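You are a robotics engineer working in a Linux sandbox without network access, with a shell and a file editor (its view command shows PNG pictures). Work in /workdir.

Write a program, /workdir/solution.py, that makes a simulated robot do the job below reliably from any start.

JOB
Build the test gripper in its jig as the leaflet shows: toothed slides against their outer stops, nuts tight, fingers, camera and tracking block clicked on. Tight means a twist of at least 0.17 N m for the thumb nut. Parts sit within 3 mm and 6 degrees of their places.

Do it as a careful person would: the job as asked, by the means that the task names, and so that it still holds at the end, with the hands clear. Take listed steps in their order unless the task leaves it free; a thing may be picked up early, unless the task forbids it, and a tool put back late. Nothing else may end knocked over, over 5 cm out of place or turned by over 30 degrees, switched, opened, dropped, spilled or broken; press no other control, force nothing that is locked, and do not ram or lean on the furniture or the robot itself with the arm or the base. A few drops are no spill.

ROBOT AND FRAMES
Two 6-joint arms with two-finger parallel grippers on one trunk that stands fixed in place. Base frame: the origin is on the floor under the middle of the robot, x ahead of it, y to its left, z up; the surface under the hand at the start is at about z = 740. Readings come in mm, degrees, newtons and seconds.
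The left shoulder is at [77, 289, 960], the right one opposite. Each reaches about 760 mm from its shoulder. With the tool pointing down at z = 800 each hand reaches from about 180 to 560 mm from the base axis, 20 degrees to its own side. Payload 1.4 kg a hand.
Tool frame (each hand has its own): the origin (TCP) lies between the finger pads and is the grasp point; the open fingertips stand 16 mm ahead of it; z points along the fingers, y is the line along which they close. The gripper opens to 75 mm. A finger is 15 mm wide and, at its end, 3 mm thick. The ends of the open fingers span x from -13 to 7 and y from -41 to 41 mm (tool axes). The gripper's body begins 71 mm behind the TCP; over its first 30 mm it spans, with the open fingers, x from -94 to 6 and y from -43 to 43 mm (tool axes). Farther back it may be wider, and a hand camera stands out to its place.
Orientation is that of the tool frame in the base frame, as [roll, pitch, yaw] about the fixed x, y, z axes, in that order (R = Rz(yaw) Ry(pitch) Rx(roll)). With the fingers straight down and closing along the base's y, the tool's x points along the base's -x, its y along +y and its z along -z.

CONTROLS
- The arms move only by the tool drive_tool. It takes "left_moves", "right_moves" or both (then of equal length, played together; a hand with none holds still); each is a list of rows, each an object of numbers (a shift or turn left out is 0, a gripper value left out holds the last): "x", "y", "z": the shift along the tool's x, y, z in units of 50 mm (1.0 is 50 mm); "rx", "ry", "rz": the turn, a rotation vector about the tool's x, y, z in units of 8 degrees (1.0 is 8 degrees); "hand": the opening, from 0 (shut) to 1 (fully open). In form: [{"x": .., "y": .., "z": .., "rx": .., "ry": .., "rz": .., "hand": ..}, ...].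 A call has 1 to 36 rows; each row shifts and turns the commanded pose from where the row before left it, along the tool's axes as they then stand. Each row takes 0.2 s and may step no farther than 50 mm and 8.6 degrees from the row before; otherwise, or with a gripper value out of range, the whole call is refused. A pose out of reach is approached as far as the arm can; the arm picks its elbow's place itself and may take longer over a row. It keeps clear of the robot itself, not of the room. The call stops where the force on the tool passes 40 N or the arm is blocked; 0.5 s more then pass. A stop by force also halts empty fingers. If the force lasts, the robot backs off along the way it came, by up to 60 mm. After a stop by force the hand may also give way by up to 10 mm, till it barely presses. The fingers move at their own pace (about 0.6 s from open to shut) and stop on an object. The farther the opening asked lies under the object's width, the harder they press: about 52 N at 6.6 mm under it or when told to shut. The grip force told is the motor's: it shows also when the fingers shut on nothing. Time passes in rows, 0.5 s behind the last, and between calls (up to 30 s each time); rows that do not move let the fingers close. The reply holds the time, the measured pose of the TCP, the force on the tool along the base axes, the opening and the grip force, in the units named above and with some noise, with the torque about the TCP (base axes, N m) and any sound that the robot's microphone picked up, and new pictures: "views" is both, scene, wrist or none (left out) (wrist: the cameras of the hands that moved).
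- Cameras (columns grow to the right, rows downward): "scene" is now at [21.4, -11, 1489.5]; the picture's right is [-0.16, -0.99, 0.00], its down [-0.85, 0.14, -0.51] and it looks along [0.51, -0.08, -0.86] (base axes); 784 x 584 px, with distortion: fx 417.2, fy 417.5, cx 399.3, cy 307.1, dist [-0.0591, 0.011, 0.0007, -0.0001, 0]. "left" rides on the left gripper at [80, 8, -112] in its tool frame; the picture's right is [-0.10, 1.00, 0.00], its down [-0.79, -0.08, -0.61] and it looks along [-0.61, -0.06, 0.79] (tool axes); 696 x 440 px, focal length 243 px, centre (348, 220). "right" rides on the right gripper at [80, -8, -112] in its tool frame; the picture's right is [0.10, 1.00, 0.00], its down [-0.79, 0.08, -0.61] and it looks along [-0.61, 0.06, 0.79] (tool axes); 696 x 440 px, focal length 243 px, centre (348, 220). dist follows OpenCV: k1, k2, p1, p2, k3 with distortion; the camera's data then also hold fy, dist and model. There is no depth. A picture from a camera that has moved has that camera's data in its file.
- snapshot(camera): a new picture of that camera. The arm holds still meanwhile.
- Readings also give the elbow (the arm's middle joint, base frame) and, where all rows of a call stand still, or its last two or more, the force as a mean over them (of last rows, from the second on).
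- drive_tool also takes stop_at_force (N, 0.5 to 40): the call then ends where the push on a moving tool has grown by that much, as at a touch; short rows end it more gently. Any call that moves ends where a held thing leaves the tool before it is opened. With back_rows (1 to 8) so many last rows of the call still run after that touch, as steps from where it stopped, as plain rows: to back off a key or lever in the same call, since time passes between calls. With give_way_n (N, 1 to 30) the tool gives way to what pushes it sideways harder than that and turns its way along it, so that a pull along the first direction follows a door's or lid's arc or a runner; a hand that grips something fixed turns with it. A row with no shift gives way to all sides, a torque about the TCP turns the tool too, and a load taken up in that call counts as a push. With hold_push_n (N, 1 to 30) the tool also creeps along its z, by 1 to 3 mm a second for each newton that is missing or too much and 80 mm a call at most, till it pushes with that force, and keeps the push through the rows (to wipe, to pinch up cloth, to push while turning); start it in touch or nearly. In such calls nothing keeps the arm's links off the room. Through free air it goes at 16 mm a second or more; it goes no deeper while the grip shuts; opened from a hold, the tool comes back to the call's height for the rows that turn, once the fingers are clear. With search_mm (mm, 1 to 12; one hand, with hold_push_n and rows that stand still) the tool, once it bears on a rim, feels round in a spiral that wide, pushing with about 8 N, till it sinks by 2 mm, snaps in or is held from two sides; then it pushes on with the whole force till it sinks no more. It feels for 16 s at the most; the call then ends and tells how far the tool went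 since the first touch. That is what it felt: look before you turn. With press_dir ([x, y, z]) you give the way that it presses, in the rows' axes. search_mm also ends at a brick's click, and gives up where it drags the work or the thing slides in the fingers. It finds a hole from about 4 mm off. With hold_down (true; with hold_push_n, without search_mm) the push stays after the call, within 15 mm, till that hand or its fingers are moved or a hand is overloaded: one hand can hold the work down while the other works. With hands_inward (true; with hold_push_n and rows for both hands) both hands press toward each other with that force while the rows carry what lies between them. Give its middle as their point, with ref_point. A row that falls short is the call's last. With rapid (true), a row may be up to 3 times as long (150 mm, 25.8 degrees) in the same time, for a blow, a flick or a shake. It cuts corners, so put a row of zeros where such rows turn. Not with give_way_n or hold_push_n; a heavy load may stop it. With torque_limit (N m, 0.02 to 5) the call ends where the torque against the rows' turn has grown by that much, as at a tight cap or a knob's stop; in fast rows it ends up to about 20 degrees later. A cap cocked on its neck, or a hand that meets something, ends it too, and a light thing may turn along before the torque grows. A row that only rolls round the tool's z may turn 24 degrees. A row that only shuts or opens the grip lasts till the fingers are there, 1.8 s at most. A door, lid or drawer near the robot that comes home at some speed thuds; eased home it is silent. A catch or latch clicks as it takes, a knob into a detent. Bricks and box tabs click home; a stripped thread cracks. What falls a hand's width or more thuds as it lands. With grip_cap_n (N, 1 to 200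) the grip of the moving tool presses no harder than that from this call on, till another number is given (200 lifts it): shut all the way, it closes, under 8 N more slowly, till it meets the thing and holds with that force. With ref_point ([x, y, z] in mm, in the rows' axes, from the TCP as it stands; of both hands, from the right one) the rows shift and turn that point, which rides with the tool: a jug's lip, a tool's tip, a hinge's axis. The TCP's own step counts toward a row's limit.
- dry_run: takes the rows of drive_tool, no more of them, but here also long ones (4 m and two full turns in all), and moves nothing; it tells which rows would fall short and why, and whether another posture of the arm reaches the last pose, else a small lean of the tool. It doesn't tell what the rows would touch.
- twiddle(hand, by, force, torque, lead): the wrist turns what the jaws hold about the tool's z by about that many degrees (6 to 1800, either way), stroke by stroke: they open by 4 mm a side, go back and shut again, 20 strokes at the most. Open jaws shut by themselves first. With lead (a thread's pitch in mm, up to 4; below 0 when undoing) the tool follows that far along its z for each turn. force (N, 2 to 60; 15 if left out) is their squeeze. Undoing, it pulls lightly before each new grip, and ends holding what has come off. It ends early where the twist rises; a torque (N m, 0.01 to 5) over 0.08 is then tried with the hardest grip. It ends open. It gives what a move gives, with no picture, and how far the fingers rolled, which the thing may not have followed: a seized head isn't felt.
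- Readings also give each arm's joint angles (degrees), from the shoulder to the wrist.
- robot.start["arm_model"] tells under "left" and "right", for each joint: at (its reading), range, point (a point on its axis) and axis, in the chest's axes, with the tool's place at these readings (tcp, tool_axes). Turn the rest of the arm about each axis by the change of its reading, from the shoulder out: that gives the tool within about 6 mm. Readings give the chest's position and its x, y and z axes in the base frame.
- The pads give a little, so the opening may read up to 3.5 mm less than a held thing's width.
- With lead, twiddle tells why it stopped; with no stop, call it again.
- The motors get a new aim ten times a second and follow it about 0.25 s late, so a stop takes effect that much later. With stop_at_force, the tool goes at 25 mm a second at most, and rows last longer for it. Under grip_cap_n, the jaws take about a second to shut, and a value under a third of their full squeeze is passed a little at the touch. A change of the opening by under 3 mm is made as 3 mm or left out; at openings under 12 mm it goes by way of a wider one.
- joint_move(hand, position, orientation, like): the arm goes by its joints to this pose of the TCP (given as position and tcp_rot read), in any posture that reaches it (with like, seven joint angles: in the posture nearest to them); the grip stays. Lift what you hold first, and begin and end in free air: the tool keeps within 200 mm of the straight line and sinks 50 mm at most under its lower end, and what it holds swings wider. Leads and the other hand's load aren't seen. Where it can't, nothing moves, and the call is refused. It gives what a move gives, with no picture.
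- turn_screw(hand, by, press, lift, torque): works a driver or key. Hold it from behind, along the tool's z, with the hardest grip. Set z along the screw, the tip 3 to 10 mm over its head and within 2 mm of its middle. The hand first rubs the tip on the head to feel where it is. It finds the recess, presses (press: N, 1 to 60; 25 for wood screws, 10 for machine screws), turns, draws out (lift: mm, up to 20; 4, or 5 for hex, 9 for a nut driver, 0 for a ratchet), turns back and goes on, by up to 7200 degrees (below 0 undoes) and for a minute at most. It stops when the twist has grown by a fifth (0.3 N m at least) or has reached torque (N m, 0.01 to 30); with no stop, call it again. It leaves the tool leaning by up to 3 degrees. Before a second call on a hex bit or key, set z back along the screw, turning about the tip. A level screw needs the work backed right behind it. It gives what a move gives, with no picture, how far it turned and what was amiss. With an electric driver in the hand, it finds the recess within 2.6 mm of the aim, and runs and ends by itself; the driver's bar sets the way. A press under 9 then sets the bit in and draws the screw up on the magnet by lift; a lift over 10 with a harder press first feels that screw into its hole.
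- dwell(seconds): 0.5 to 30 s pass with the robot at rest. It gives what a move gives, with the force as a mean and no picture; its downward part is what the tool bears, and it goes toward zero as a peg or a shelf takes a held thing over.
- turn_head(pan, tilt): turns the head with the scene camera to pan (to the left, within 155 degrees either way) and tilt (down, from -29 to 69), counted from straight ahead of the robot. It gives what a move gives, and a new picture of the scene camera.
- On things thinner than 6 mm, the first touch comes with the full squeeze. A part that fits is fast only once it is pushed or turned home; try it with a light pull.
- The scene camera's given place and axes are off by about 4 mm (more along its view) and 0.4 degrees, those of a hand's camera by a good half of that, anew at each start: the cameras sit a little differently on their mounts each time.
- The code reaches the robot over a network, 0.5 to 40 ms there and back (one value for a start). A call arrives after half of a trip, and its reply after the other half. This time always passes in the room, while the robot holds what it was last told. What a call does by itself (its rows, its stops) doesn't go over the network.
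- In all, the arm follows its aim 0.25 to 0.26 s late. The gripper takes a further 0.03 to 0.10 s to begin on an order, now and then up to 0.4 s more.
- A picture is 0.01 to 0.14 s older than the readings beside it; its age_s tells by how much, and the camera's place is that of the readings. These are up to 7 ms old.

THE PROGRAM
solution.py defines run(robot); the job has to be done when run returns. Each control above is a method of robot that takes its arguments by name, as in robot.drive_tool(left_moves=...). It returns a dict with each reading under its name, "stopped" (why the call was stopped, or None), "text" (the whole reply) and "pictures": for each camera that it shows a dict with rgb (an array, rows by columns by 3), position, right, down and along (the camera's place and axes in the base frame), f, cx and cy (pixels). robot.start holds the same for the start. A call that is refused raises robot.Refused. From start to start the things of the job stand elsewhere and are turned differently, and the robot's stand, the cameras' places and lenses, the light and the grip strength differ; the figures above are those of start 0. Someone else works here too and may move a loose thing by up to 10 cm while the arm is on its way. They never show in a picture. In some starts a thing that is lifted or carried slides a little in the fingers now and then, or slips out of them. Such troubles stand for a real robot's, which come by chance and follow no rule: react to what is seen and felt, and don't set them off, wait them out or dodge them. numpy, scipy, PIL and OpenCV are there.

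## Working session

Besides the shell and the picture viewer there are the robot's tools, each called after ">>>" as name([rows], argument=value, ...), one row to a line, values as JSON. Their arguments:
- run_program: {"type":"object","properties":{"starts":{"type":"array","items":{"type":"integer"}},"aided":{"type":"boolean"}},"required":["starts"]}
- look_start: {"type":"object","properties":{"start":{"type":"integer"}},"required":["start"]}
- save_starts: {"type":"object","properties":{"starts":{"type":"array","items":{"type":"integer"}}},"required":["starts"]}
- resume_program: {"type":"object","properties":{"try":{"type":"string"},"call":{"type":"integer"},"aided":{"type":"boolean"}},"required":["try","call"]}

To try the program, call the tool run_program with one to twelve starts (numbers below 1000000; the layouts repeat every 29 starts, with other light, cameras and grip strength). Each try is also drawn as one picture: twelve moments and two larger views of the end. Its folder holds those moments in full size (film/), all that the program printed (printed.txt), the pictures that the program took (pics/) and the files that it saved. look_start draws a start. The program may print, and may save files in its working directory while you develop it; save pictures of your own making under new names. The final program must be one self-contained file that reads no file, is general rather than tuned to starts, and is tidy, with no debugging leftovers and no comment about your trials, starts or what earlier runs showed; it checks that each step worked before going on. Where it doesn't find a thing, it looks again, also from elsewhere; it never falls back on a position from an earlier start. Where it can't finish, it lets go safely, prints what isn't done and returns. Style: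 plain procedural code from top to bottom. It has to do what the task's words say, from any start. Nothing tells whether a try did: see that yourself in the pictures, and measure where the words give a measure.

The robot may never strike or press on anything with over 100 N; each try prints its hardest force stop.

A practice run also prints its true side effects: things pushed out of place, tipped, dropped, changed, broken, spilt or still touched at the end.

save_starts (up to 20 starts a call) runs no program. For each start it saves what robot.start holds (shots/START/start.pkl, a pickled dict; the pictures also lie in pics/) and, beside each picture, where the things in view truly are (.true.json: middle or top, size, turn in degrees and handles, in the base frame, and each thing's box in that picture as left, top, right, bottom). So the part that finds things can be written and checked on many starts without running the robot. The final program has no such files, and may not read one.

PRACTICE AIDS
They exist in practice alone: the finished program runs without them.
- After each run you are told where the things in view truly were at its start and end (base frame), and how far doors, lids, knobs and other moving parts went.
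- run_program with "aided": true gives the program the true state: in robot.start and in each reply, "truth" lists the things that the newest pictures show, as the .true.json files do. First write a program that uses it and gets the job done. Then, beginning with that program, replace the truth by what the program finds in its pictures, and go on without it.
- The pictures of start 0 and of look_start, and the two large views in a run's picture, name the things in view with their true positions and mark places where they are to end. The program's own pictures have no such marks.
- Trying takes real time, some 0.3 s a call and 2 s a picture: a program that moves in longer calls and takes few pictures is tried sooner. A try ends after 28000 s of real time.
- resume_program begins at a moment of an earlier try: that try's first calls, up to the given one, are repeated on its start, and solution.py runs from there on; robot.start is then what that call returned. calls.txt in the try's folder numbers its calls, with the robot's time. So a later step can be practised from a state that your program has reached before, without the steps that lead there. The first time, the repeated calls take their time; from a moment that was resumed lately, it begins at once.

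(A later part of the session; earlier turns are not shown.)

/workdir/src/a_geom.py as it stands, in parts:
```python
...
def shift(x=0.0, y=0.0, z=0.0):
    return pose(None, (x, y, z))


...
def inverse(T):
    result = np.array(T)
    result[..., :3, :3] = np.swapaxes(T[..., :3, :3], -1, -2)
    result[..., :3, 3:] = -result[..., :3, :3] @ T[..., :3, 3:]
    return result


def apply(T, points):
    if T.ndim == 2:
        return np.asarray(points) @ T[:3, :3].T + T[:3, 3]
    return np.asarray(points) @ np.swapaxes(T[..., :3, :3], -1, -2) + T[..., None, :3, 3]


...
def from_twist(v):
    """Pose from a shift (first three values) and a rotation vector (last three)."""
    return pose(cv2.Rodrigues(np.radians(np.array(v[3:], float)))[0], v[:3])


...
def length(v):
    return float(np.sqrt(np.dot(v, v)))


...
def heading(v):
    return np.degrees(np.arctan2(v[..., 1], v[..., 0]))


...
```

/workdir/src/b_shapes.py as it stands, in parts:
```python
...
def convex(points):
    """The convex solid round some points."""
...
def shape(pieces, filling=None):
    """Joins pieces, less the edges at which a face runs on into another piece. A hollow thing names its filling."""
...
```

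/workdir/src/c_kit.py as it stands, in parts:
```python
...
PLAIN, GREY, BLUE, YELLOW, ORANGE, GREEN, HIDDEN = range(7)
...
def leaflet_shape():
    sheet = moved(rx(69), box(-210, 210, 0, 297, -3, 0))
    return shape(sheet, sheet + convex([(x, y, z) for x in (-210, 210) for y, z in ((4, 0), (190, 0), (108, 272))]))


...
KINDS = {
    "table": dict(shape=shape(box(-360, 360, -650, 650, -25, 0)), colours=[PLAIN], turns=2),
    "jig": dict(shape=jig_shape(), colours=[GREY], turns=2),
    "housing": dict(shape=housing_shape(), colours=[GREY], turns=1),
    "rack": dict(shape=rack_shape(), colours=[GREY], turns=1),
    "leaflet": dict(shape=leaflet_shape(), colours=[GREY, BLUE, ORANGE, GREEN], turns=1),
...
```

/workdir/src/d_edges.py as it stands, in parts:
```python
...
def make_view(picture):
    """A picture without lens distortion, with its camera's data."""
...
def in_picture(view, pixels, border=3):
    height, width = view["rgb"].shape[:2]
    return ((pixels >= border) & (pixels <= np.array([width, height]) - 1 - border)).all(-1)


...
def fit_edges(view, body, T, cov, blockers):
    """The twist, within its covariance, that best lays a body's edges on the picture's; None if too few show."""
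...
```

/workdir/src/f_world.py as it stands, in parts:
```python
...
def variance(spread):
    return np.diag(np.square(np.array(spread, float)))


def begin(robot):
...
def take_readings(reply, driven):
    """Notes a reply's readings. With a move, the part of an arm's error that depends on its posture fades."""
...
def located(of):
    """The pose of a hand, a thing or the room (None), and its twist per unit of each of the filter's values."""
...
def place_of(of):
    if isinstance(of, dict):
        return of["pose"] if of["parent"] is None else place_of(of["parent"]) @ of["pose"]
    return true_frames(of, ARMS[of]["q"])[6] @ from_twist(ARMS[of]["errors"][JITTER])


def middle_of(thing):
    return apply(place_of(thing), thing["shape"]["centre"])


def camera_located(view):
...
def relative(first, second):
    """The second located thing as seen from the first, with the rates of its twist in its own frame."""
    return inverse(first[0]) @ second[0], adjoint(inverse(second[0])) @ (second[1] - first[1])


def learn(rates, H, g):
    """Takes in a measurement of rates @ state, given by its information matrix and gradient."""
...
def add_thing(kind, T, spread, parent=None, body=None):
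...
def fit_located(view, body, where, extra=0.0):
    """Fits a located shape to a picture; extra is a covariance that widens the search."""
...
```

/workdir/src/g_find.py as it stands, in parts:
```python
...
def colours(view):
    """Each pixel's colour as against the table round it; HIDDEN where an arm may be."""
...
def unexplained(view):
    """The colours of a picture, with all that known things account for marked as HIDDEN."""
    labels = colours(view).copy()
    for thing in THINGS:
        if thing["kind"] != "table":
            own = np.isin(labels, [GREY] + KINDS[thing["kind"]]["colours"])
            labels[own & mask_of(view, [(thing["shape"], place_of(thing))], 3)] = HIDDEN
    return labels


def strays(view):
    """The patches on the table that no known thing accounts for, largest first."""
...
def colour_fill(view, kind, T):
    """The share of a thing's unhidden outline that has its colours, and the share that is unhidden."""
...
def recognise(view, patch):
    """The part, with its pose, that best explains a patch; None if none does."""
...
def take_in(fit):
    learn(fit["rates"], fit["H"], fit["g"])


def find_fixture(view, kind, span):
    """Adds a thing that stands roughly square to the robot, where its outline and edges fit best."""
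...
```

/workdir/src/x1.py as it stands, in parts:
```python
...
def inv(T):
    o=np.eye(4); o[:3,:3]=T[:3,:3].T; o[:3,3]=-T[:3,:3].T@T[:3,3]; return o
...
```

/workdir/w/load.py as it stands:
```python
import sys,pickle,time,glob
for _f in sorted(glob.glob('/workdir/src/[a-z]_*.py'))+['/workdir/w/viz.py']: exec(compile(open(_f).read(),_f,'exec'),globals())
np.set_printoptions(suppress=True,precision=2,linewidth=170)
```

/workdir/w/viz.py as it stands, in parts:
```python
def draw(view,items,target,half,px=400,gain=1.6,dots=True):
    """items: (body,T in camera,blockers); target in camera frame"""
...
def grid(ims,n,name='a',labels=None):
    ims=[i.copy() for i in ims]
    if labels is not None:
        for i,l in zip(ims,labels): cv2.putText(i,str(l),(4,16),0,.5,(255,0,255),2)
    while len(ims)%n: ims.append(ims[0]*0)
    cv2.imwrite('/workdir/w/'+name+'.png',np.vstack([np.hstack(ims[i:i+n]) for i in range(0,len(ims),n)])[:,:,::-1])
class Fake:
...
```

View /workdir/w/a.png

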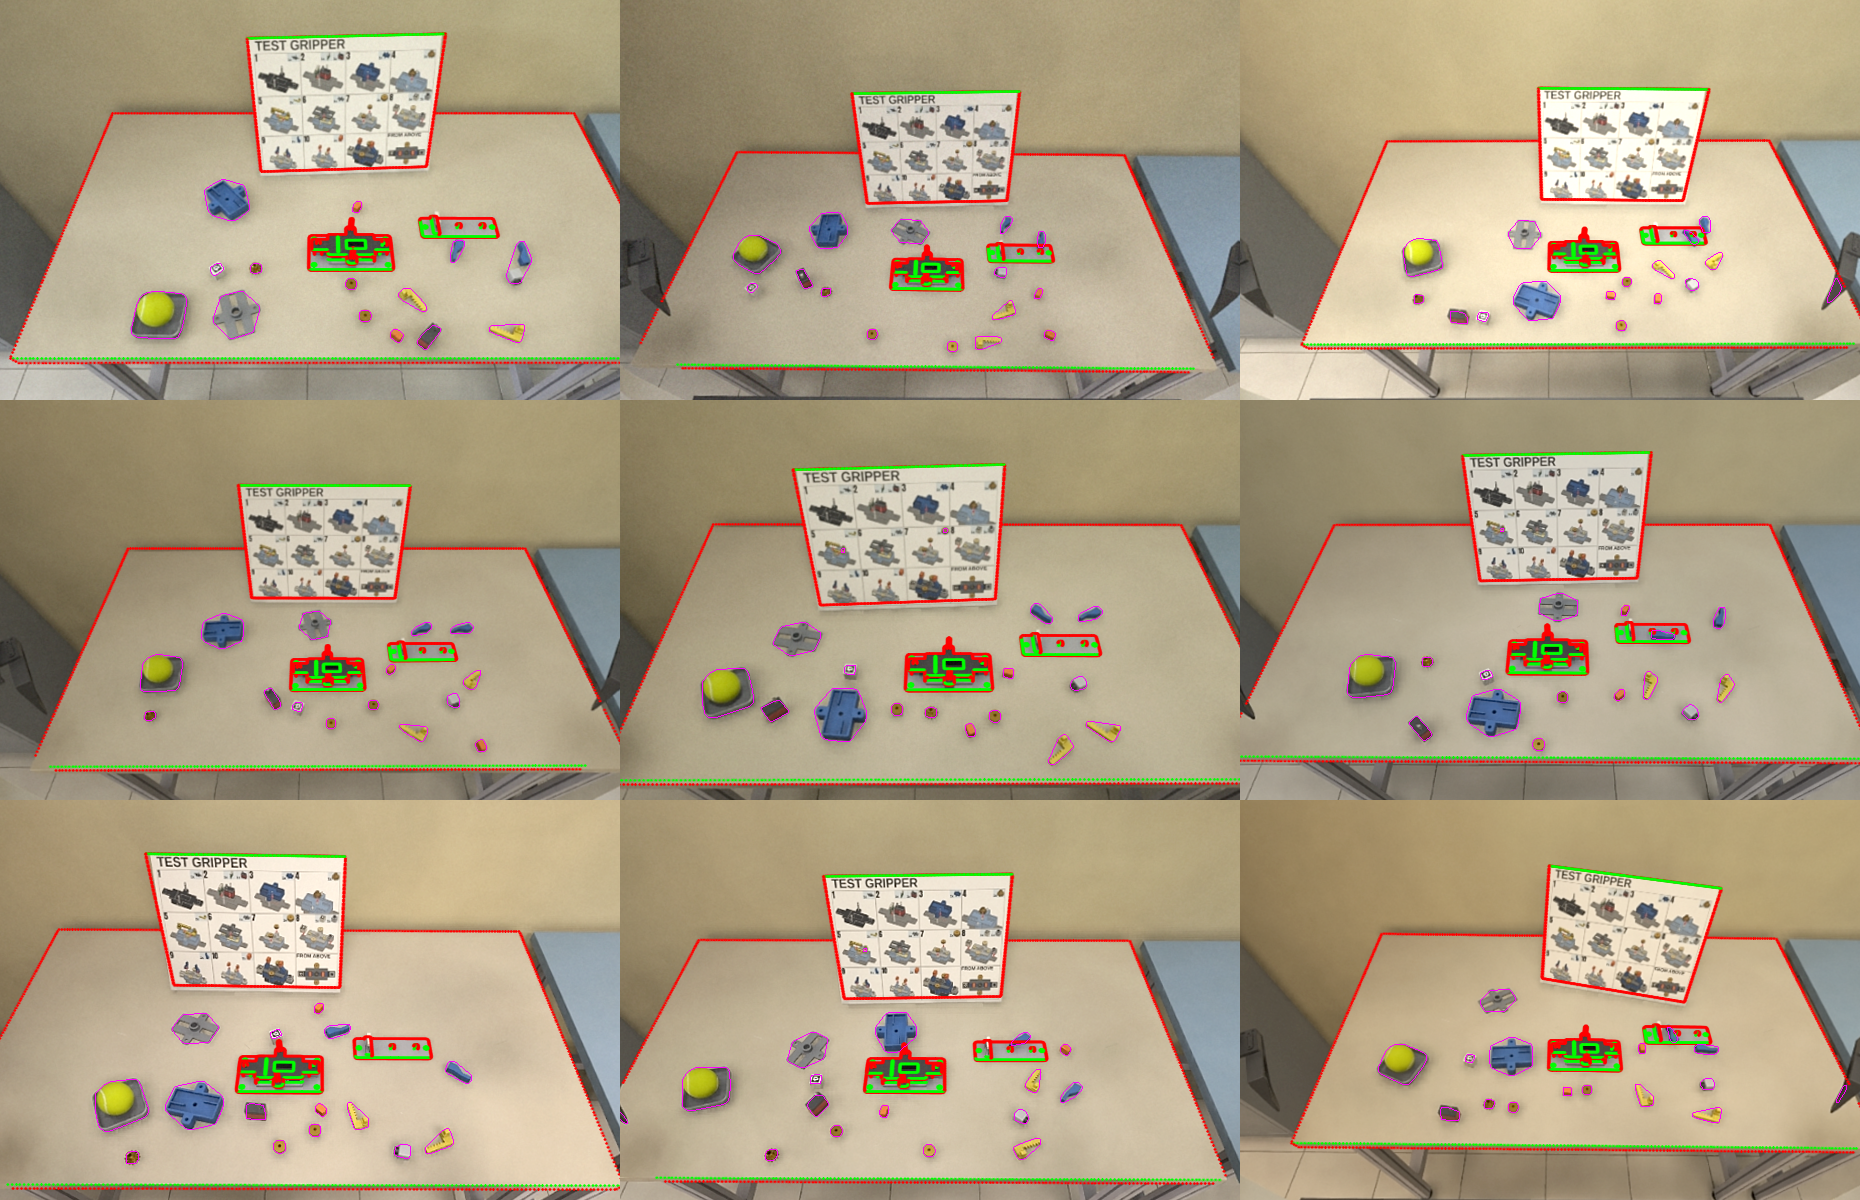

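```bash
cd /workdir && python3 - <<'E'
s=open('/workdir/src/c_kit.py').read()
s=s.replace('''    return shape(sheet, sheet + convex([(x, y, z) for x in (-210, 210) for y, z in ((4, 0), (190, 0), (108, 272))]))''','''    stand = convex([(x, y, z) for x in (-210, 210) for y, z in ((4, 0), (190, 0), (108, 272))])
    return shape(sheet, sheet + stand + box(-210, 210, -16, 4, 0, 8))''')
open('/workdir/src/c_kit.py','w').write(s)
s=open('/workdir/src/g_find.py').read()
s=s.replace('''            own = np.isin(labels, [GREY] + KINDS[thing["kind"]]["colours"])
''','''            own = np.isin(labels, [GREY] + KINDS[thing["kind"]]["colours"]) | (thing["kind"] == "leaflet")
''')
open('/workdir/src/g_find.py','w').write(s)
E
cd w && cat > t6.py <<'E'
from load import *
def tr(v,t):
    f=fit_located(v,t['shape'],located(t))
    if f and f['met']>.3 and f['surprise']<40: take_in(f)
    return f
d=pickle.load(open(f'../runs/010_start1/scene.pkl','rb')); begin(Fake(d['read'])); v=make_view(d['pic']); v['camera']='scene'
def own(v,t):
    f=fit_located(v,t['shape'],located(t)); t['pose']=t['pose']@from_twist(f['twist'])
t=add_thing('table',shift(630,0,740),[25,60,.01,.01,.01,.7]); own(v,t)
L=find_fixture(v,'leaflet',130); own(v,L)
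J=find_fixture(v,'jig',30); Hs=add_thing('housing',np.eye(4),[.5,.5,.1,.1,.1,.5],J); tr(v,Hs),tr(v,J)
R=find_fixture(v,'rack',30); tr(v,R)
st=pickle.load(open('../shots/1/start.pkl','rb'))
for h in HANDS:
    v=make_view(st['pictures'][h]); v['camera']=h
    T,rates=relative(camera_located(v),located(h))
    f=fit_edges(v,OPEN_JAWS,T,rates@WORLD['cov']@rates.T,[]); fl=variance([.2,.2,.4,.3,.3,.3]); te=np.linalg.inv(np.eye(6)+f['H']@fl)
    learn(rates,te@f['H'],te@f['g']); print(h,f['met'],ARMS[h]['errors'][MOUNT])
ims=[];lab=[]
for run in('006','007'):
  LOG=pickle.load(open(f'../runs/{run}_start1/log.pkl','rb'))
  for i,e in enumerate(LOG):
    if e['cam']=='scene': continue
    t0=time.time()
    take_readings(e['read'],[e['cam']]); v=make_view(e['pic']); v['camera']=e['cam']; C=camera_located(v)[0]; out=[]
    for t in sorted(THINGS,key=lambda t:-t['shape']['reach']):
        if t['kind'] in('table','leaflet'): continue
        c=apply(inverse(C),middle_of(t))
        if length(c)>330 or c[2]<20: continue
        f=tr(v,t)
        if f: fill=colour_fill(v,t['kind'],place_of(t)); out.append(f"{t['kind'][:4]} {f['met']:.2f}/{f['surprise']:.0f}/{fill[0]:.2f}/{fill[1]:.1f}")
    t1=time.time()
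    if i%3==0: print(run,i,e['cam'],e['tg'],' | '.join(out),round(t1-t0,2))
    for p in strays(v):
        px=p['pixels']
        if length(p['place']-C[:3,3])>250 or not in_picture(v,px,8).all(): continue
        if (colours(v)[px[:,1],px[:,0]]==HIDDEN).any() or cv2.dilate((colours(v)==HIDDEN).astype('uint8'),np.ones((5,5)))[px[:,1],px[:,0]].any(): continue
        t1=time.time(); F=recognise(v,p)
        print('   stray',p['place'].round(),round(p['area']),p['colours'],[(f['kind'],f"{f['merit']:.2f} {f['met']:.2f} {f['overlap']:.2f}",f['place'][2,:3].round(1).tolist()) for f in F[:3]],round(time.time()-t1,2))
        if F and F[0]['overlap']>.7 and F[0]['met']>.45:
            f=F[0]; t=add_thing(f['kind'],f['guess'],np.array(f['spread'])*[3,3,1,1,1,2]); t['pose']=f['guess']; tr(v,t)
            ims.append(draw(v,[(t['shape'],inverse(camera_located(v)[0])@place_of(t),[])],apply(inverse(C),middle_of(t)),t['shape']['reach']*1.3,300)); lab.append(f['kind'])
    if len(THINGS)>30: break
grid(ims,6,'a',lab)
for t in THINGS: print(t['kind'],middle_of(t),round(heading(place_of(t)[:3,0])),place_of(t)[2,:3])
for h in HANDS: print(ARMS[h]['errors'])
E
time python3 t6.py 2>&1 | cut -c1-260
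```

```text
left 0.7332055935353305 [-1.71  1.77  2.74 -0.09 -0.07  0.01]
right 0.7533018378662781 [ 0.2   0.2  -1.67 -0.03 -0.03 -0.02]
006 3 right jig jig 0.37/1/0.99/0.5 | hous 0.84/1/0.96/0.4 0.11
006 6 right jig jig 0.39/0/0.98/0.5 | hous 0.83/0/0.95/0.5 0.11
006 9 right jig jig 0.40/0/0.99/0.5 | hous 0.81/2/0.97/0.5 0.11
006 12 right jig jig 0.42/0/0.99/0.3 | rack 0.56/6/0.80/0.7 | hous 0.81/6/0.96/0.4 0.14
   stray [622.  74. 750.] 3821 [1] [('cover', '1.52 0.83 0.85', [0.0, 0.0, 1.0]), ('cover', '1.01 0.41 0.76', [0.0, 0.0, -1.0])] 0.95
006 15 right jig jig 0.41/1/1.00/0.5 | hous 0.77/2/0.96/0.5 | cove 0.80/0/0.89/0.6 0.13
006 18 right jig jig 0.44/1/0.98/0.3 | hous 0.76/2/0.97/0.5 0.11
006 21 right card rack 0.49/6/0.82/0.7 0.09
   stray [ 599. -285.  750.] 1091 [1 2] [('finger', '1.55 0.72 1.00', [-0.0, 1.0, -0.1]), ('finger', '1.54 0.73 1.00', [0.0, 1.0, -0.1]), ('finger', '1.29 0.47 0.97', [0.0, -1.0, -0.1])] 2.19
   stray [ 651. -189.  750.] 728 [1 2] [('finger', '1.55 0.72 0.99', [0.0, 1.0, 0.0]), ('finger', '1.08 0.36 0.87', [0.0, -1.0, -0.0]), ('finger', '1.03 0.40 0.79', [1.0, 0.0, 0.1])] 2.05
   stray [ 433. -250.  750.] 500 [4] [('tip', '1.67 0.85 0.97', [-0.0, -0.0, 1.0]), ('tip', '1.35 0.59 0.91', [1.0, -0.0, -0.0]), ('tip', '1.33 0.57 0.93', [0.0, -0.0, 1.0])] 1.11
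   stray [ 559. -176.  750.] 185 [3 5] [('nut', '0.98 0.61 0.54', [-0.5, 0.6, 0.6]), ('pinion', '0.85 0.29 0.72', [0.4, -0.7, -0.6]), ('pinion', '0.82 0.26 0.72', [0.5, 0.7, -0.6])] 1.11
   stray [ 643. -146.  750.] 123 [1] [('card', '0.70 0.24 0.61', [0.0, -0.0, -1.0]), ('card', '0.41 0.22 0.35', [0.0, -0.0, 1.0])] 1.16
   stray [ 598. -161.  750.] 114 [1] [] 1.17
006 24 right card rack 0.47/2/0.96/0.7 | fing 0.70/1/0.81/1.0 | fing 0.80/2/0.80/1.0 | tip 0.87/6/0.96/1.0 0.16
   stray [ 394. -172.  750.] 821 [3] [('slide', '1.49 0.69 0.96', [-0.0, -0.0, 1.0]), ('pinion', '0.71 0.28 0.59', [0.2, -0.8, -0.5]), ('pinion', '0.69 0.28 0.58', [-0.8, 0.2, -0.5])] 1.88
   stray [ 486. -155.  750.] 478 [1] [('card', '0.53 0.18 0.52', [-0.0, 0.0, 1.0]), ('card', '0.52 0.18 0.49', [0.0, -0.0, -1.0]), ('camera', '0.36 0.30 0.52', [0.4, 0.4, -0.8])] 1.36
   stray [ 565. -161.  750.] 401 [3] [('slide', '0.21 0.28 0.11', [-0.0, -0.0, 1.0]), ('slide', '0.11 0.20 0.10', [0.3, -0.9, 0.1])] 0.83
   stray [ 325. -260.  750.] 525 [4] [('tip', '1.69 0.88 0.96', [-0.0, 0.0, 1.0]), ('tip', '1.42 0.66 0.94', [-0.0, 0.0, 1.0]), ('tip', '1.26 0.50 0.92', [0.0, -0.0, 1.0])] 1.14
006 27 right slide1 slid 0.75/0/0.98/1.0 | tip 0.83/0/0.95/0.9 0.13
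   stray [ 305. -118.  750.] 951 [3] [('slide', '1.48 0.68 0.96', [0.0, 0.0, 1.0])] 0.81
   stray [296. -36. 750.] 407 [3] [('nut', '1.73 0.84 0.90', [-0.0, -0.0, 1.0]), ('pinion', '1.02 0.33 0.69', [0.0, 0.0, -1.0]), ('pinion', '1.02 0.33 0.69', [0.0, 0.0, -1.0])] 1.23
006 30 right slide1 jig 0.75/0/0.90/0.4 | hous 0.69/0/0.88/0.2 | slid 0.70/1/0.99/0.5 | slid 0.71/0/0.95/0.7 | nut 0.86/0/0.90/1.0 0.2
   stray [ 475. -169.  750.] 138 [1] [('card', '0.54 0.44 0.27', [-0.1, 0.2, 1.0])] 1.21
006 33 right slide2 jig 0.83/0/0.91/0.6 | rack 0.66/1/0.88/0.8 | hous 0.68/0/0.86/0.6 | slid 0.77/1/0.99/1.0 | fing 0.77/0/0.73/0.8 | tip 0.88/0/0.95/1.0 0.2
   stray [ 496. -163.  750.] 797 [1] [('camera', '1.54 0.70 0.84', [0.0, 1.0, 0.0]), ('block', '1.29 0.54 0.76', [-0.0, 1.0, 0.0]), ('block', '1.29 0.54 0.76', [1.0, 0.0, 0.0])] 2.54
006 36 right tip1 rack 0.68/3/0.90/0.6 | slid 0.68/0/0.99/0.7 | came 0.66/0/0.72/0.5 | tip 0.89/0/0.90/1.0 | tip 0.80/1/0.97/1.0 0.18
006 39 right tip1 rack 0.64/0/0.90/0.7 | slid 0.65/0/0.99/1.0 | slid 0.76/0/0.98/1.0 | came 0.76/0/0.54/0.2 | tip 0.86/0/0.95/1.0 | tip 0.79/1/0.97/1.0 | nut 0.85/0/0.92/1.0 0.19
006 42 right tip2 rack 0.67/1/0.82/0.9 | slid 0.73/0/0.98/0.8 | fing 0.68/0/0.47/0.8 | came 0.69/0/0.56/1.0 | tip 0.81/1/0.95/1.0 0.19
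   stray [ 565. -163.  750.] 191 [3 5] [('slide', '1.11 0.54 0.72', [-0.0, 0.0, 1.0]), ('slide', '1.10 0.56 0.71', [0.5, -0.9, -0.0]), ('nut', '1.09 0.53 0.71', [0.7, -0.7, 0.1])] 2.04
006 45 right tip2 rack 0.58/1/0.91/0.7 | slid 0.75/0/0.91/1.0 | slid 0.78/3/0.93/1.0 | slid 0.06/1/0.02/0.6 | fing 0.45/0/0.91/0.3 | fing 0.75/0/0.81/1.0 | came 0.63/0/0.46/0.8 | tip 0.75/0/0.95/1.0 | tip 0.82/1/0.97/0.5 0.26
   stray [ 774. -221.  750.] 232 [1] [('servo', '0.84 0.33 0.70', [-0.3, 0.0, -1.0]), ('servo', '0.81 0.60 0.37', [-0.2, 1.0, 0.0]), ('servo', '0.78 0.21 0.74', [0.0, -0.1, 1.0])] 2.22
006 48 right finger1 fing 0.90/1/0.90/0.4 0.09
   stray [ 545. -155.  750.] 243 [3] [('nut', '1.31 0.64 0.83', [-0.5, 0.5, 0.7]), ('nut', '0.99 0.37 0.77', [0.7, -0.7, -0.0]), ('nut', '0.96 0.26 0.74', [0.7, -0.7, -0.0])] 1.74
   stray [ 530. -125.  750.] 144 [1] [] 1.14
006 51 right nut1 jig 0.72/1/0.92/0.9 | hous 0.68/2/0.87/1.0 | slid 0.74/2/0.95/0.9 | slid 0.63/2/0.99/1.0 | tip 0.89/0/0.89/1.0 | nut 0.78/1/0.94/0.7 0.18
006 54 right nut1 jig 0.80/1/0.94/0.4 | hous 0.66/1/0.91/0.7 | nut 0.77/0/0.98/1.0 0.14
006 57 right finger2 rack 0.47/4/0.89/0.8 | slid 0.13/10/0.00/0.4 | fing 0.56/2/0.78/0.8 | fing 0.74/1/0.79/1.0 | nut 0.29/8/0.39/0.5 0.2
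   stray [ 593. -133.  750.] 462 [3] [('slide', '0.98 0.43 0.70', [0.3, -0.9, -0.0]), ('nut', '0.93 0.37 0.72', [-0.5, 0.6, 0.6]), ('nut', '0.93 0.33 0.66', [0.7, -0.7, -0.0])] 1.91
   stray [ 575. -128.  750.] 187 [1] [] 1.17
006 60 right finger2 rack 0.48/1/0.98/0.7 | slid 0.12/8/0.01/0.5 | fing 0.79/9/0.94/1.0 | fing 0.88/1/0.81/0.9 | came 0.52/0/0.40/1.0 | nut 0.37/0/0.46/1.0 0.21
006 63 right camera jig 0.62/0/0.78/0.2 | rack 0.64/2/0.90/1.0 | slid 0.21/0/0.00/0.5 | fing 0.66/0/0.84/0.5 | fing 0.82/0/0.71/1.0 | came 0.49/1/0.82/0.8 | nut 0.13/0/0.03/1.0 0.21
006 66 right rack rack 0.49/1/0.95/0.4 | slid 0.09/2/0.00/0.6 | fing 0.62/2/0.87/1.0 | fing 0.69/13/0.88/0.9 | tip 0.81/2/0.98/0.2 | nut 0.08/1/0.00/0.3 0.21
006 69 right rack rack 0.50/1/0.95/0.4 | fing 0.77/1/0.87/1.0 | fing 0.84/2/0.83/0.5 0.15
   stray [644.  27. 750.] 209 [1] [('card', '0.70 0.34 0.53', [-0.0, -0.1, -1.0])] 1.21
006 72 left jig jig 0.27/2/0.97/0.5 | hous 0.33/2/0.95/0.5 | cove 0.18/1/0.70/1.0 0.16
006 75 left jig jig 0.50/1/0.99/0.5 | hous 0.24/2/0.96/0.6 | cove 0.17/0/0.64/0.9 0.13
   stray [543.  70. 750.] 321 [1] [('servo', '0.47 0.66 0.00', [-0.3, -0.1, -0.9]), ('servo', '0.34 0.53 0.00', [0.0, -1.0, -0.0]), ('card', '0.30 0.46 0.00', [-0.1, -0.0, -1.0])] 1.52
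006 78 left jig jig 0.52/1/0.98/0.3 | hous 0.16/1/0.97/0.6 | cove 0.22/0/0.63/0.9 0.13
   stray [550.  64. 750.] 111 [1] [('card', '1.20 0.75 0.61', [-1.0, -0.0, 0.1]), ('card', '1.11 0.58 0.68', [-1.0, 0.1, 0.1]), ('card', '1.08 0.56 0.67', [-0.0, -0.0, -1.0])] 1.26
   stray [578. -23. 750.] 282 [1] [('cover', '0.90 0.34 0.71', [-0.0, 0.1, -1.0]), ('cover', '0.73 0.30 0.59', [-0.0, -0.1, 1.0])] 1.28
   stray [542.  70. 750.] 350 [1] [('servo', '0.36 0.55 0.00', [0.0, -1.0, -0.0]), ('servo', '0.34 0.52 0.00', [-0.0, 0.0, 1.0]), ('card', '0.32 0.48 0.00', [-0.1, -0.0, -1.0])] 1.5
006 81 left jig jig 0.47/3/0.99/0.5 | hous 0.17/1/0.95/0.6 | cove 0.25/1/0.65/1.0 | slid 0.10/0/0.00/0.7 | nut 0.24/1/0.00/0.9 0.22
   stray [543.  75. 750.] 522 [1] [('servo', '0.55 0.23 0.50', [1.0, -0.2, 0.1]), ('servo', '0.47 0.12 0.52', [-1.0, 0.1, -0.1]), ('servo', '0.45 0.12 0.49', [0.0, -1.0, -0.0])] 1.61
006 84 left jig jig 0.49/17/0.91/0.4 | hous 0.10/0/0.85/0.6 | cove 0.23/1/0.72/1.0 | slid 0.01/0/0.00/0.2 | came 0.05/0/0.22/1.0 0.16
   stray [573. -10. 750.] 286 [1] [('card', '0.76 0.45 0.47', [0.0, 0.0, -1.0])] 1.17
   stray [459. -36. 750.] 1814 [1] [('cover', '0.41 0.21 0.35', [-0.0, 0.1, 1.0]), ('cover', '0.41 0.21 0.35', [0.0, -0.0, 1.0]), ('cover', '0.40 0.17 0.39', [0.0, -0.1, -1.0])] 1.65
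006 87 left jig jig 0.35/4/0.95/0.5 | hous 0.09/0/0.89/0.7 | slid 0.11/0/0.07/1.0 | slid 0.12/0/0.30/1.0 | came 0.12/0/0.33/1.0 | nut 0.10/0/0.19/0.6 0.19
   stray [559. -19. 750.] 190 [1] [('card', '0.56 0.39 0.32', [0.0, 0.0, -1.0])] 1.22
   stray [446. -26. 750.] 1318 [1] [('servo', '0.48 0.30 0.35', [-0.5, -0.1, -0.8]), ('cover', '0.44 0.27 0.36', [0.0, 0.0, -1.0]), ('cover', '0.40 0.26 0.34', [-0.0, 0.1, -1.0])] 1.63
   stray [520. -69. 750.] 111 [1] [('block', '0.91 0.26 0.77', [-1.0, 0.0, -0.0]), ('block', '0.91 0.26 0.77', [1.0, -0.0, -0.0]), ('block', '0.87 0.26 0.77', [-0.0, -1.0, -0.0])] 2.23
006 90 left jig jig 0.41/11/0.98/0.5 | hous 0.10/1/0.92/0.6 | came 0.20/0/0.46/1.0 | nut 0.22/0/0.58/1.0 0.14
   stray [455. -54. 750.] 458 [1] [('servo', '0.68 0.52 0.32', [-0.1, -1.0, 0.1]), ('servo', '0.68 0.32 0.51', [-0.1, -0.0, 1.0]), ('servo', '0.67 0.52 0.32', [0.1, 1.0, 0.1])] 1.6
   stray [523. -68. 750.] 138 [1] [('camera', '1.10 0.46 0.74', [0.4, 0.5, -0.8]), ('block', '0.91 0.49 0.68', [1.0, -0.0, 0.0]), ('block', '0.91 0.49 0.68', [-1.0, 0.0, 0.0])] 2.42
   stray [416. -18. 750.] 152 [1] [('servo', '0.76 0.35 0.56', [0.1, 0.0, 1.0]), ('servo', '0.72 0.28 0.61', [-1.0, -0.0, -0.1]), ('servo', '0.70 0.31 0.55', [-0.1, 0.0, 1.0])] 1.5
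   stray [438. 277. 750.] 557 [3] [('pinion', '1.38 0.48 0.92', [0.0, -0.0, 1.0]), ('pinion', '1.38 0.48 0.93', [0.0, 0.0, 1.0]), ('pinion', '1.38 0.47 0.92', [0.0, -0.0, 1.0])] 1.84
006 93 left servo pini 0.61/3/0.78/0.3 0.08
   stray [488. 338. 750.] 1087 [1] [('servo', '1.00 0.44 0.72', [1.0, -0.0, -0.0]), ('servo', '0.99 0.40 0.75', [-0.0, 0.0, 1.0]), ('servo', '0.97 0.38 0.75', [0.0, -0.0, 1.0])] 1.5
   stray [448. 481. 750.] 377 [1] [] 1.19
   stray [461. 333. 750.] 316 [4] [('servo', '0.98 0.41 0.73', [1.0, 0.0, 0.0]), ('servo', '0.95 0.38 0.72', [-1.0, 0.0, 0.0])] 0.72
   stray [477. 340. 750.] 1175 [1] [('servo', '1.20 0.50 0.85', [0.0, -0.0, 1.0]), ('servo', '1.09 0.43 0.82', [1.0, 0.0, 0.0]), ('servo', '1.09 0.40 0.84', [0.0, 0.0, 1.0])] 1.46
006 96 left servo serv 0.39/11/0.72/1.0 0.09
006 99 left deck hous 0.12/0/1.00/0.0 | cove 0.38/12/0.69/0.3 | serv 0.49/20/0.71/0.2 | pini 0.34/9/0.64/1.0 0.19
006 102 left pinion serv 0.39/4/0.75/1.0 | pini 0.57/2/0.76/1.0 0.11
   stray [320. 150. 750.] 585 [3] [('nut', '1.77 0.82 0.95', [-0.0, -0.0, 1.0]), ('nut', '0.92 0.62 0.94', [0.7, -0.7, -0.0]), ('nut', '0.89 0.47 0.95', [0.7, -0.7, 0.0])] 1.8
006 105 left pinion serv 0.42/1/0.82/1.0 | pini 0.29/1/0.69/0.8 0.1
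   stray [623.  33. 750.] 1136 [1] [('cover', '0.44 0.09 0.52', [-0.0, -0.1, -1.0]), ('cover', '0.40 0.09 0.47', [0.0, 0.1, 1.0])] 1.35
   stray [665. 108. 750.] 602 [1] [('card', '0.48 0.27 0.37', [-0.0, -0.1, -1.0]), ('card', '0.46 0.28 0.34', [0.1, -0.0, -1.0])] 1.3
   stray [678.  49. 750.] 221 [1] [('servo', '0.46 0.16 0.46', [-0.1, 1.0, 0.0])] 1.19
006 108 left cover cove 0.42/1/0.73/0.2 | serv 0.64/4/0.75/0.1 0.12
   stray [673.  79. 750.] 598 [1] [('card', '0.43 0.17 0.41', [-1.0, 0.0, 0.2]), ('card', '0.40 0.23 0.34', [-1.0, -0.0, 0.3]), ('servo', '0.38 0.17 0.36', [0.0, 1.0, 0.0])] 1.59
006 111 left nut2 serv 0.72/2/0.85/0.1 | pini 0.43/2/0.70/1.0 | nut 0.28/3/0.46/1.0 | nut 0.72/5/0.94/1.0 0.16
006 114 left nut2 jig 0.59/7/0.96/0.4 | hous 0.27/2/0.90/0.8 | serv 0.67/1/0.61/0.4 | pini 0.62/0/0.77/1.0 | nut 0.21/2/0.88/1.0 0.17
   stray [549. 481. 750.] 4499 [1 3] [('cover', '0.67 0.16 0.67', [0.0, -0.0, -1.0]), ('cover', '0.66 0.19 0.65', [0.0, -0.0, -1.0]), ('cover', '0.64 0.19 0.62', [0.0, -0.0, -1.0])] 1.3
006 117 left block  0.01
   stray [573. 481. 750.] 9152 [1 3] [('cover', '0.60 0.22 0.52', [0.0, 0.0, -1.0]), ('cover', '0.58 0.16 0.58', [0.0, -0.0, 1.0]), ('cover', '0.58 0.18 0.55', [-0.0, -0.0, -1.0])] 1.22
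   stray [450. 466. 750.] 592 [1] [('camera', '0.51 0.23 0.71', [0.4, 0.4, -0.8])] 1.22
   stray [445. 473. 750.] 530 [1] [('camera', '0.50 0.26 0.66', [0.4, 0.4, -0.8])] 1.26
006 120 left hand  0.02
006 123 right own hous 0.71/1/0.91/1.0 | slid 0.74/0/0.97/1.0 | slid 0.72/0/0.97/1.0 | came 0.40/0/0.79/0.5 | came 0.37/3/0.30/0.1 | tip 0.90/0/0.93/1.0 | tip 0.84/0/0.95/1.0 | nut 0.78/0/0.97/1.0 0.21
006 126 left hand  0.02
006 129 right own jig 0.66/0/0.97/0.4 | hous 0.70/3/0.98/0.3 | slid 0.69/1/0.97/1.0 | slid 0.74/2/0.97/1.0 | came 0.49/0/0.79/0.5 | came 0.12/0/0.70/0.1 | tip 0.87/0/0.87/1.0 | tip 0.86/0/0.85/0.1 | nut 0.27/0/0.00/0.9 0.23
007 3 right jig jig 0.72/0/0.92/0.4 | hous 0.63/10/0.92/0.7 | cove 0.81/2/0.94/0.8 0.14
007 6 right jig jig 0.57/0/0.96/0.5 | hous 0.65/1/0.97/0.9 | cove 0.88/0/0.84/0.3 | came 0.12/0/0.94/0.2 0.17
007 9 right card rack 0.39/1/0.80/0.4 | slid 0.09/4/0.04/0.7 | fing 0.77/0/0.83/1.0 | fing 0.74/1/0.81/0.8 | came 0.33/1/0.74/0.3 | tip 0.86/0/0.93/1.0 | nut 0.20/0/0.26/1.0 0.22
   stray [ 629. -214.  750.] 189 [1] [] 1.12
007 12 right card rack 0.45/1/0.97/0.4 | cove 0.84/1/0.88/0.5 | slid 0.09/1/0.00/0.5 | fing 0.80/1/0.79/0.4 | fing 0.75/0/0.79/1.0 | nut 0.19/1/0.05/1.0 0.22
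   stray [ 592. -108.  750.] 153 [1] [] 1.11
007 15 right card jig 0.75/0/0.95/0.3 | rack 0.41/2/0.84/0.6 | hous 0.76/1/0.65/0.2 | slid 0.05/1/0.03/0.8 | fing 0.75/0/0.91/0.6 | came 0.50/0/0.42/0.7 | came 0.28/0/0.99/0.5 | nut 0.24/1/0.39/1.0 0.27
007 18 right slide1 slid 0.75/0/0.94/1.0 | slid 0.67/1/0.99/1.0 | came 0.85/0/0.81/0.8 | tip 0.84/0/0.89/1.0 | tip 0.79/0/0.97/1.0 | nut 0.79/0/0.94/1.0 0.17
007 21 right slide1 jig 0.79/1/0.83/0.6 | rack 0.63/0/0.86/0.5 | hous 0.62/1/0.78/0.8 | slid 0.68/1/1.00/1.0 | slid 0.67/1/0.99/0.7 | slid 0.24/0/0.00/0.3 | came 0.64/0/0.82/1.0 | came 0.44/0/0.50/0.1 | nut 0.83/0/0.90/0.9 | nut 0.33/0/0.01/0.8 0.28
007 24 right slide2 rack 0.67/1/0.91/0.8 | slid 0.54/0/0.97/0.7 | slid 0.07/0/0.00/0.3 | fing 0.78/1/0.70/0.7 | came 0.61/0/0.80/1.0 | tip 0.77/0/0.94/1.0 | tip 0.78/1/0.97/1.0 | nut 0.16/0/0.00/0.9 0.23
007 27 right slide2 rack 0.71/0/0.89/1.0 | slid 0.52/1/0.97/0.5 | slid 0.13/0/0.00/0.5 | fing 0.79/0/0.72/0.8 | came 0.68/0/0.64/1.0 | tip 0.84/0/0.97/0.8 | nut 0.29/0/0.00/0.9 0.21
007 30 right tip2  0.02
007 33 right tip2 rack 0.68/1/0.82/0.5 | slid 0.19/0/0.00/0.4 | fing 0.78/0/0.53/0.8 | tip 0.86/4/0.95/1.0 | nut 0.52/0/0.43/0.7 0.17
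007 36 right tip2 rack 0.74/1/0.85/0.8 | slid 0.74/0/0.90/0.8 | slid 0.73/0/0.81/1.0 | fing 0.65/1/0.75/0.9 | came 0.72/0/0.36/1.0 | tip 0.85/0/0.92/1.0 | tip 0.83/1/0.94/1.0 0.19
007 39 right finger1  0.01
007 42 right finger1 rack 0.60/0/0.98/0.3 | slid 0.25/0/0.00/0.3 | fing 0.77/1/0.79/0.6 | fing 0.83/0/0.66/1.0 | came 0.82/0/0.27/0.3 | tip 0.72/0/0.96/1.0 0.17
   stray [ 533. -319.  750.] 155 [1] [('card', '0.42 0.09 0.50', [0.1, 0.0, -1.0]), ('card', '0.17 0.13 0.20', [-1.0, 0.1, 0.1])] 1.15
007 45 right nut1 slid 0.69/0/0.99/0.7 | slid 0.69/0/0.99/0.2 | came 0.67/0/0.86/1.0 0.12
007 48 right nut1 jig 0.77/1/0.98/0.2 | hous 0.66/0/0.91/0.5 | nut 0.79/0/0.90/1.0 0.12
007 51 right finger2  0.02
007 54 right finger2 fing 0.82/0/0.76/0.5 | tip 0.86/0/0.91/1.0 0.09
007 57 right camera rack 0.70/0/0.86/1.0 | came 0.72/0/0.67/1.0 | tip 0.86/0/0.98/0.8 | nut 0.44/0/0.12/0.9 0.15
007 60 right camera rack 0.68/1/0.87/0.9 | slid 0.77/0/0.94/1.0 | slid 0.77/0/0.91/1.0 | slid 0.04/0/0.01/0.7 | fing 0.71/2/0.85/0.9 | came 0.58/0/0.48/1.0 | tip 0.87/0/0.94/0.8 | nut 0.51/0/0.50/1.0 0.2
007 63 right rack rack 0.34/1/0.94/0.2 | fing 0.75/1/0.75/0.6 0.09
007 66 right rack rack 0.71/1/0.89/0.9 | fing 0.74/1/0.81/0.9 | nut 0.34/0/0.49/0.9 0.13
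   stray [443.  73. 750.] 110 [1] [('servo', '0.62 0.28 0.49', [0.0, 0.0, 1.0]), ('servo', '0.60 0.26 0.50', [0.1, -0.0, 1.0]), ('servo', '0.56 0.27 0.45', [1.0, 0.0, -0.1])] 1.28
007 69 left jig jig 0.39/8/0.99/0.4 | hous 0.21/0/0.96/0.8 | cove 0.20/0/0.70/0.9 | came 0.07/0/1.00/0.1 0.16
   stray [574.   2. 750.] 185 [1] [('cover', '1.15 0.51 0.82', [-0.1, -0.0, -1.0]), ('cover', '0.95 0.40 0.71', [0.0, 0.1, 1.0]), ('cover', '0.87 0.31 0.73', [0.1, 0.1, 1.0])] 1.31
007 72 left jig jig 0.44/1/0.99/0.5 | hous 0.16/1/0.95/1.0 | cove 0.24/0/0.86/0.8 | slid 0.11/0/0.00/0.6 | nut 0.12/0/0.01/0.1 0.21
007 75 left jig jig 0.23/12/0.94/0.3 | hous 0.17/4/0.93/0.7 | cove 0.34/9/0.88/0.2 | cove 0.05/1/0.07/0.4 | came 0.23/0/0.27/0.0 0.22
007 78 left servo serv 0.36/5/0.67/0.9 | pini 0.13/0/0.75/0.6 0.1
007 81 left servo serv 0.38/2/0.70/1.0 0.09
   stray [636. 287. 750.] 4423 [2] [('deck', '1.14 0.41 0.88', [-0.0, 0.0, -1.0]), ('deck', '1.13 0.40 0.87', [0.0, 0.0, 1.0]), ('deck', '1.12 0.41 0.88', [0.0, 0.0, -1.0])] 0.99
007 84 left deck  0.01
   stray [672. 312. 750.] 152 [1] [('servo', '0.47 0.12 0.51', [-0.5, -0.0, -0.8])] 1.14
   stray [598. 466. 750.] 127 [3] [] 0.67
007 87 left deck  0.0
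007 90 left pinion serv 0.28/1/0.64/0.8 | pini 0.50/3/0.81/1.0 | nut 0.32/7/0.86/0.8 0.14
007 93 left pinion jig 0.65/11/0.94/0.6 | hous 0.57/7/0.89/0.9 | serv 0.54/1/0.83/1.0 | pini 0.34/0/0.80/1.0 0.17
007 96 left cover jig 0.12/2/0.75/0.3 | hous 0.30/9/0.92/0.6 | cove 0.15/10/0.71/1.0 | cove 0.22/5/0.32/0.3 0.2
   stray [597.  67. 750.] 603 [1] [('servo', '0.75 0.36 0.55', [1.0, -0.0, 0.1]), ('servo', '0.57 0.28 0.45', [0.1, 1.0, 0.1]), ('card', '0.50 0.36 0.30', [-1.0, 0.0, 0.1])] 1.42
   stray [662.  46. 750.] 161 [1] [('card', '0.46 0.20 0.42', [0.1, 0.0, 1.0])] 1.12
   stray [627.  34. 750.] 930 [1] [('servo', '0.77 0.51 0.43', [-0.1, 1.0, -0.1]), ('servo', '0.74 0.44 0.45', [0.0, -1.0, -0.0]), ('servo', '0.73 0.41 0.47', [-0.1, -1.0, -0.1])] 1.67
   stray [676.  89. 750.] 196 [1] [('card', '0.28 0.13 0.31', [-1.0, -0.0, 0.2])] 1.11
007 99 left cover cove 0.25/4/0.84/0.8 0.1
   stray [660. 118. 750.] 210 [1] [] 1.07
   stray [444. 451. 750.] 165 [1] [] 1.08
007 102 left block serv 0.48/2/0.87/1.0 | pini 0.40/1/0.73/1.0 0.1
   stray [463. 456. 750.] 467 [1] [('servo', '0.54 0.18 0.52', [1.0, -0.0, -0.0]), ('servo', '0.46 0.14 0.48', [-0.5, -0.0, -0.8]), ('servo', '0.43 0.10 0.48', [0.0, 1.0, -0.0])] 1.23
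   stray [452. 468. 750.] 501 [1] [('servo', '0.65 0.28 0.53', [-0.5, -0.0, -0.8]), ('servo', '0.56 0.16 0.56', [-1.0, 0.0, -0.0]), ('servo', '0.56 0.24 0.48', [1.0, 0.0, 0.0])] 1.3
007 105 left block  0.01
   stray [442. 464. 750.] 646 [1] [('block', '1.40 0.67 0.73', [0.0, 1.0, -0.0]), ('block', '1.40 0.67 0.73', [-0.0, -1.0, -0.0]), ('block', '1.40 0.68 0.73', [1.0, 0.0, 0.0])] 2.27
table [615.13  30.13 714.99] 0 [-0.01  0.01  1.  ]
leaflet [826.26   7.72 873.99] -89 [ 0. -0.  1.]
jig [493.71  25.93 754.06] -90 [0. 0. 1.]
housing [493.72  25.62 778.83] -90 [-0.  0.  1.]
rack [ 563.23 -224.54  747.07] -90 [-0.  0.  1.]
cover [634.95  75.89 748.  ] 60 [-0. -0.  1.]
finger [ 601.48 -281.11  751.21] 89 [ 0.    0.99 -0.15]
finger [ 653.84 -193.21  747.76] -105 [-0.  1.  0.]
tip [ 434.18 -251.98  749.42] 61 [ 0.   -0.01  1.  ]
slide [ 387.85 -157.94  753.49] -72 [-0.  0.  1.]
tip [ 325.91 -261.26  749.6 ] 152 [-0.  0.  1.]
slide [ 306.59 -118.93  753.59] 87 [-0.  0.  1.]
nut [295.68 -36.45 748.63] 13 [-0. -0.  1.]
camera [ 493.94 -162.31  752.07] 169 [0.   1.   0.01]
slide [ 584.62 -164.65  757.03] -31 [-0.15  0.11  0.98]
nut [ 563.25 -169.06  758.51] 144 [-0.44  0.47  0.77]
camera [510.44 -35.17 751.89] 151 [ 0.42  0.44 -0.8 ]
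pinion [435.59 279.31 749.81] 47 [-0.  0.  1.]
servo [468.62 337.53 766.19] 31 [-0.    0.01  1.  ]
nut [320.27 150.36 748.58] 12 [-0. -0.  1.]
cover [537.34 -10.21 744.29] -68 [-0.14 -0.03 -0.99]
block [439.27 461.67 751.91] -128 [ 0.  1. -0.]
[[ 1.5   1.08 -0.86  2.    2.62 -4.28]
 [ 0.   -0.11 -0.01  0.64  1.78 -0.42]
 [-0.04  1.24 -3.14 -0.61 -0.33 -0.15]
 [-1.13  2.59  2.33  0.32 -0.34 -0.13]
 [-0.02 -0.05  0.03  0.34  0.2  -0.1 ]
 [-0.15  0.13 -0.1  -0.01 -0.    0.01]]
[[ 0.58  0.59  0.06  0.34  2.4  -1.52]
 [ 0.    0.05  0.    0.34  0.71  0.06]
 [-0.05 -1.01  0.35  0.26 -1.13  0.02]
 [ 0.28  0.66 -2.41  0.01 -0.09 -0.  ]
 [-0.    0.    0.    0.    0.01  0.01]
 [ 0.    0.    0.    0.    0.    0.  ]]
real	2m21.285s
user	2m58.180s
sys	0m0.719s
```

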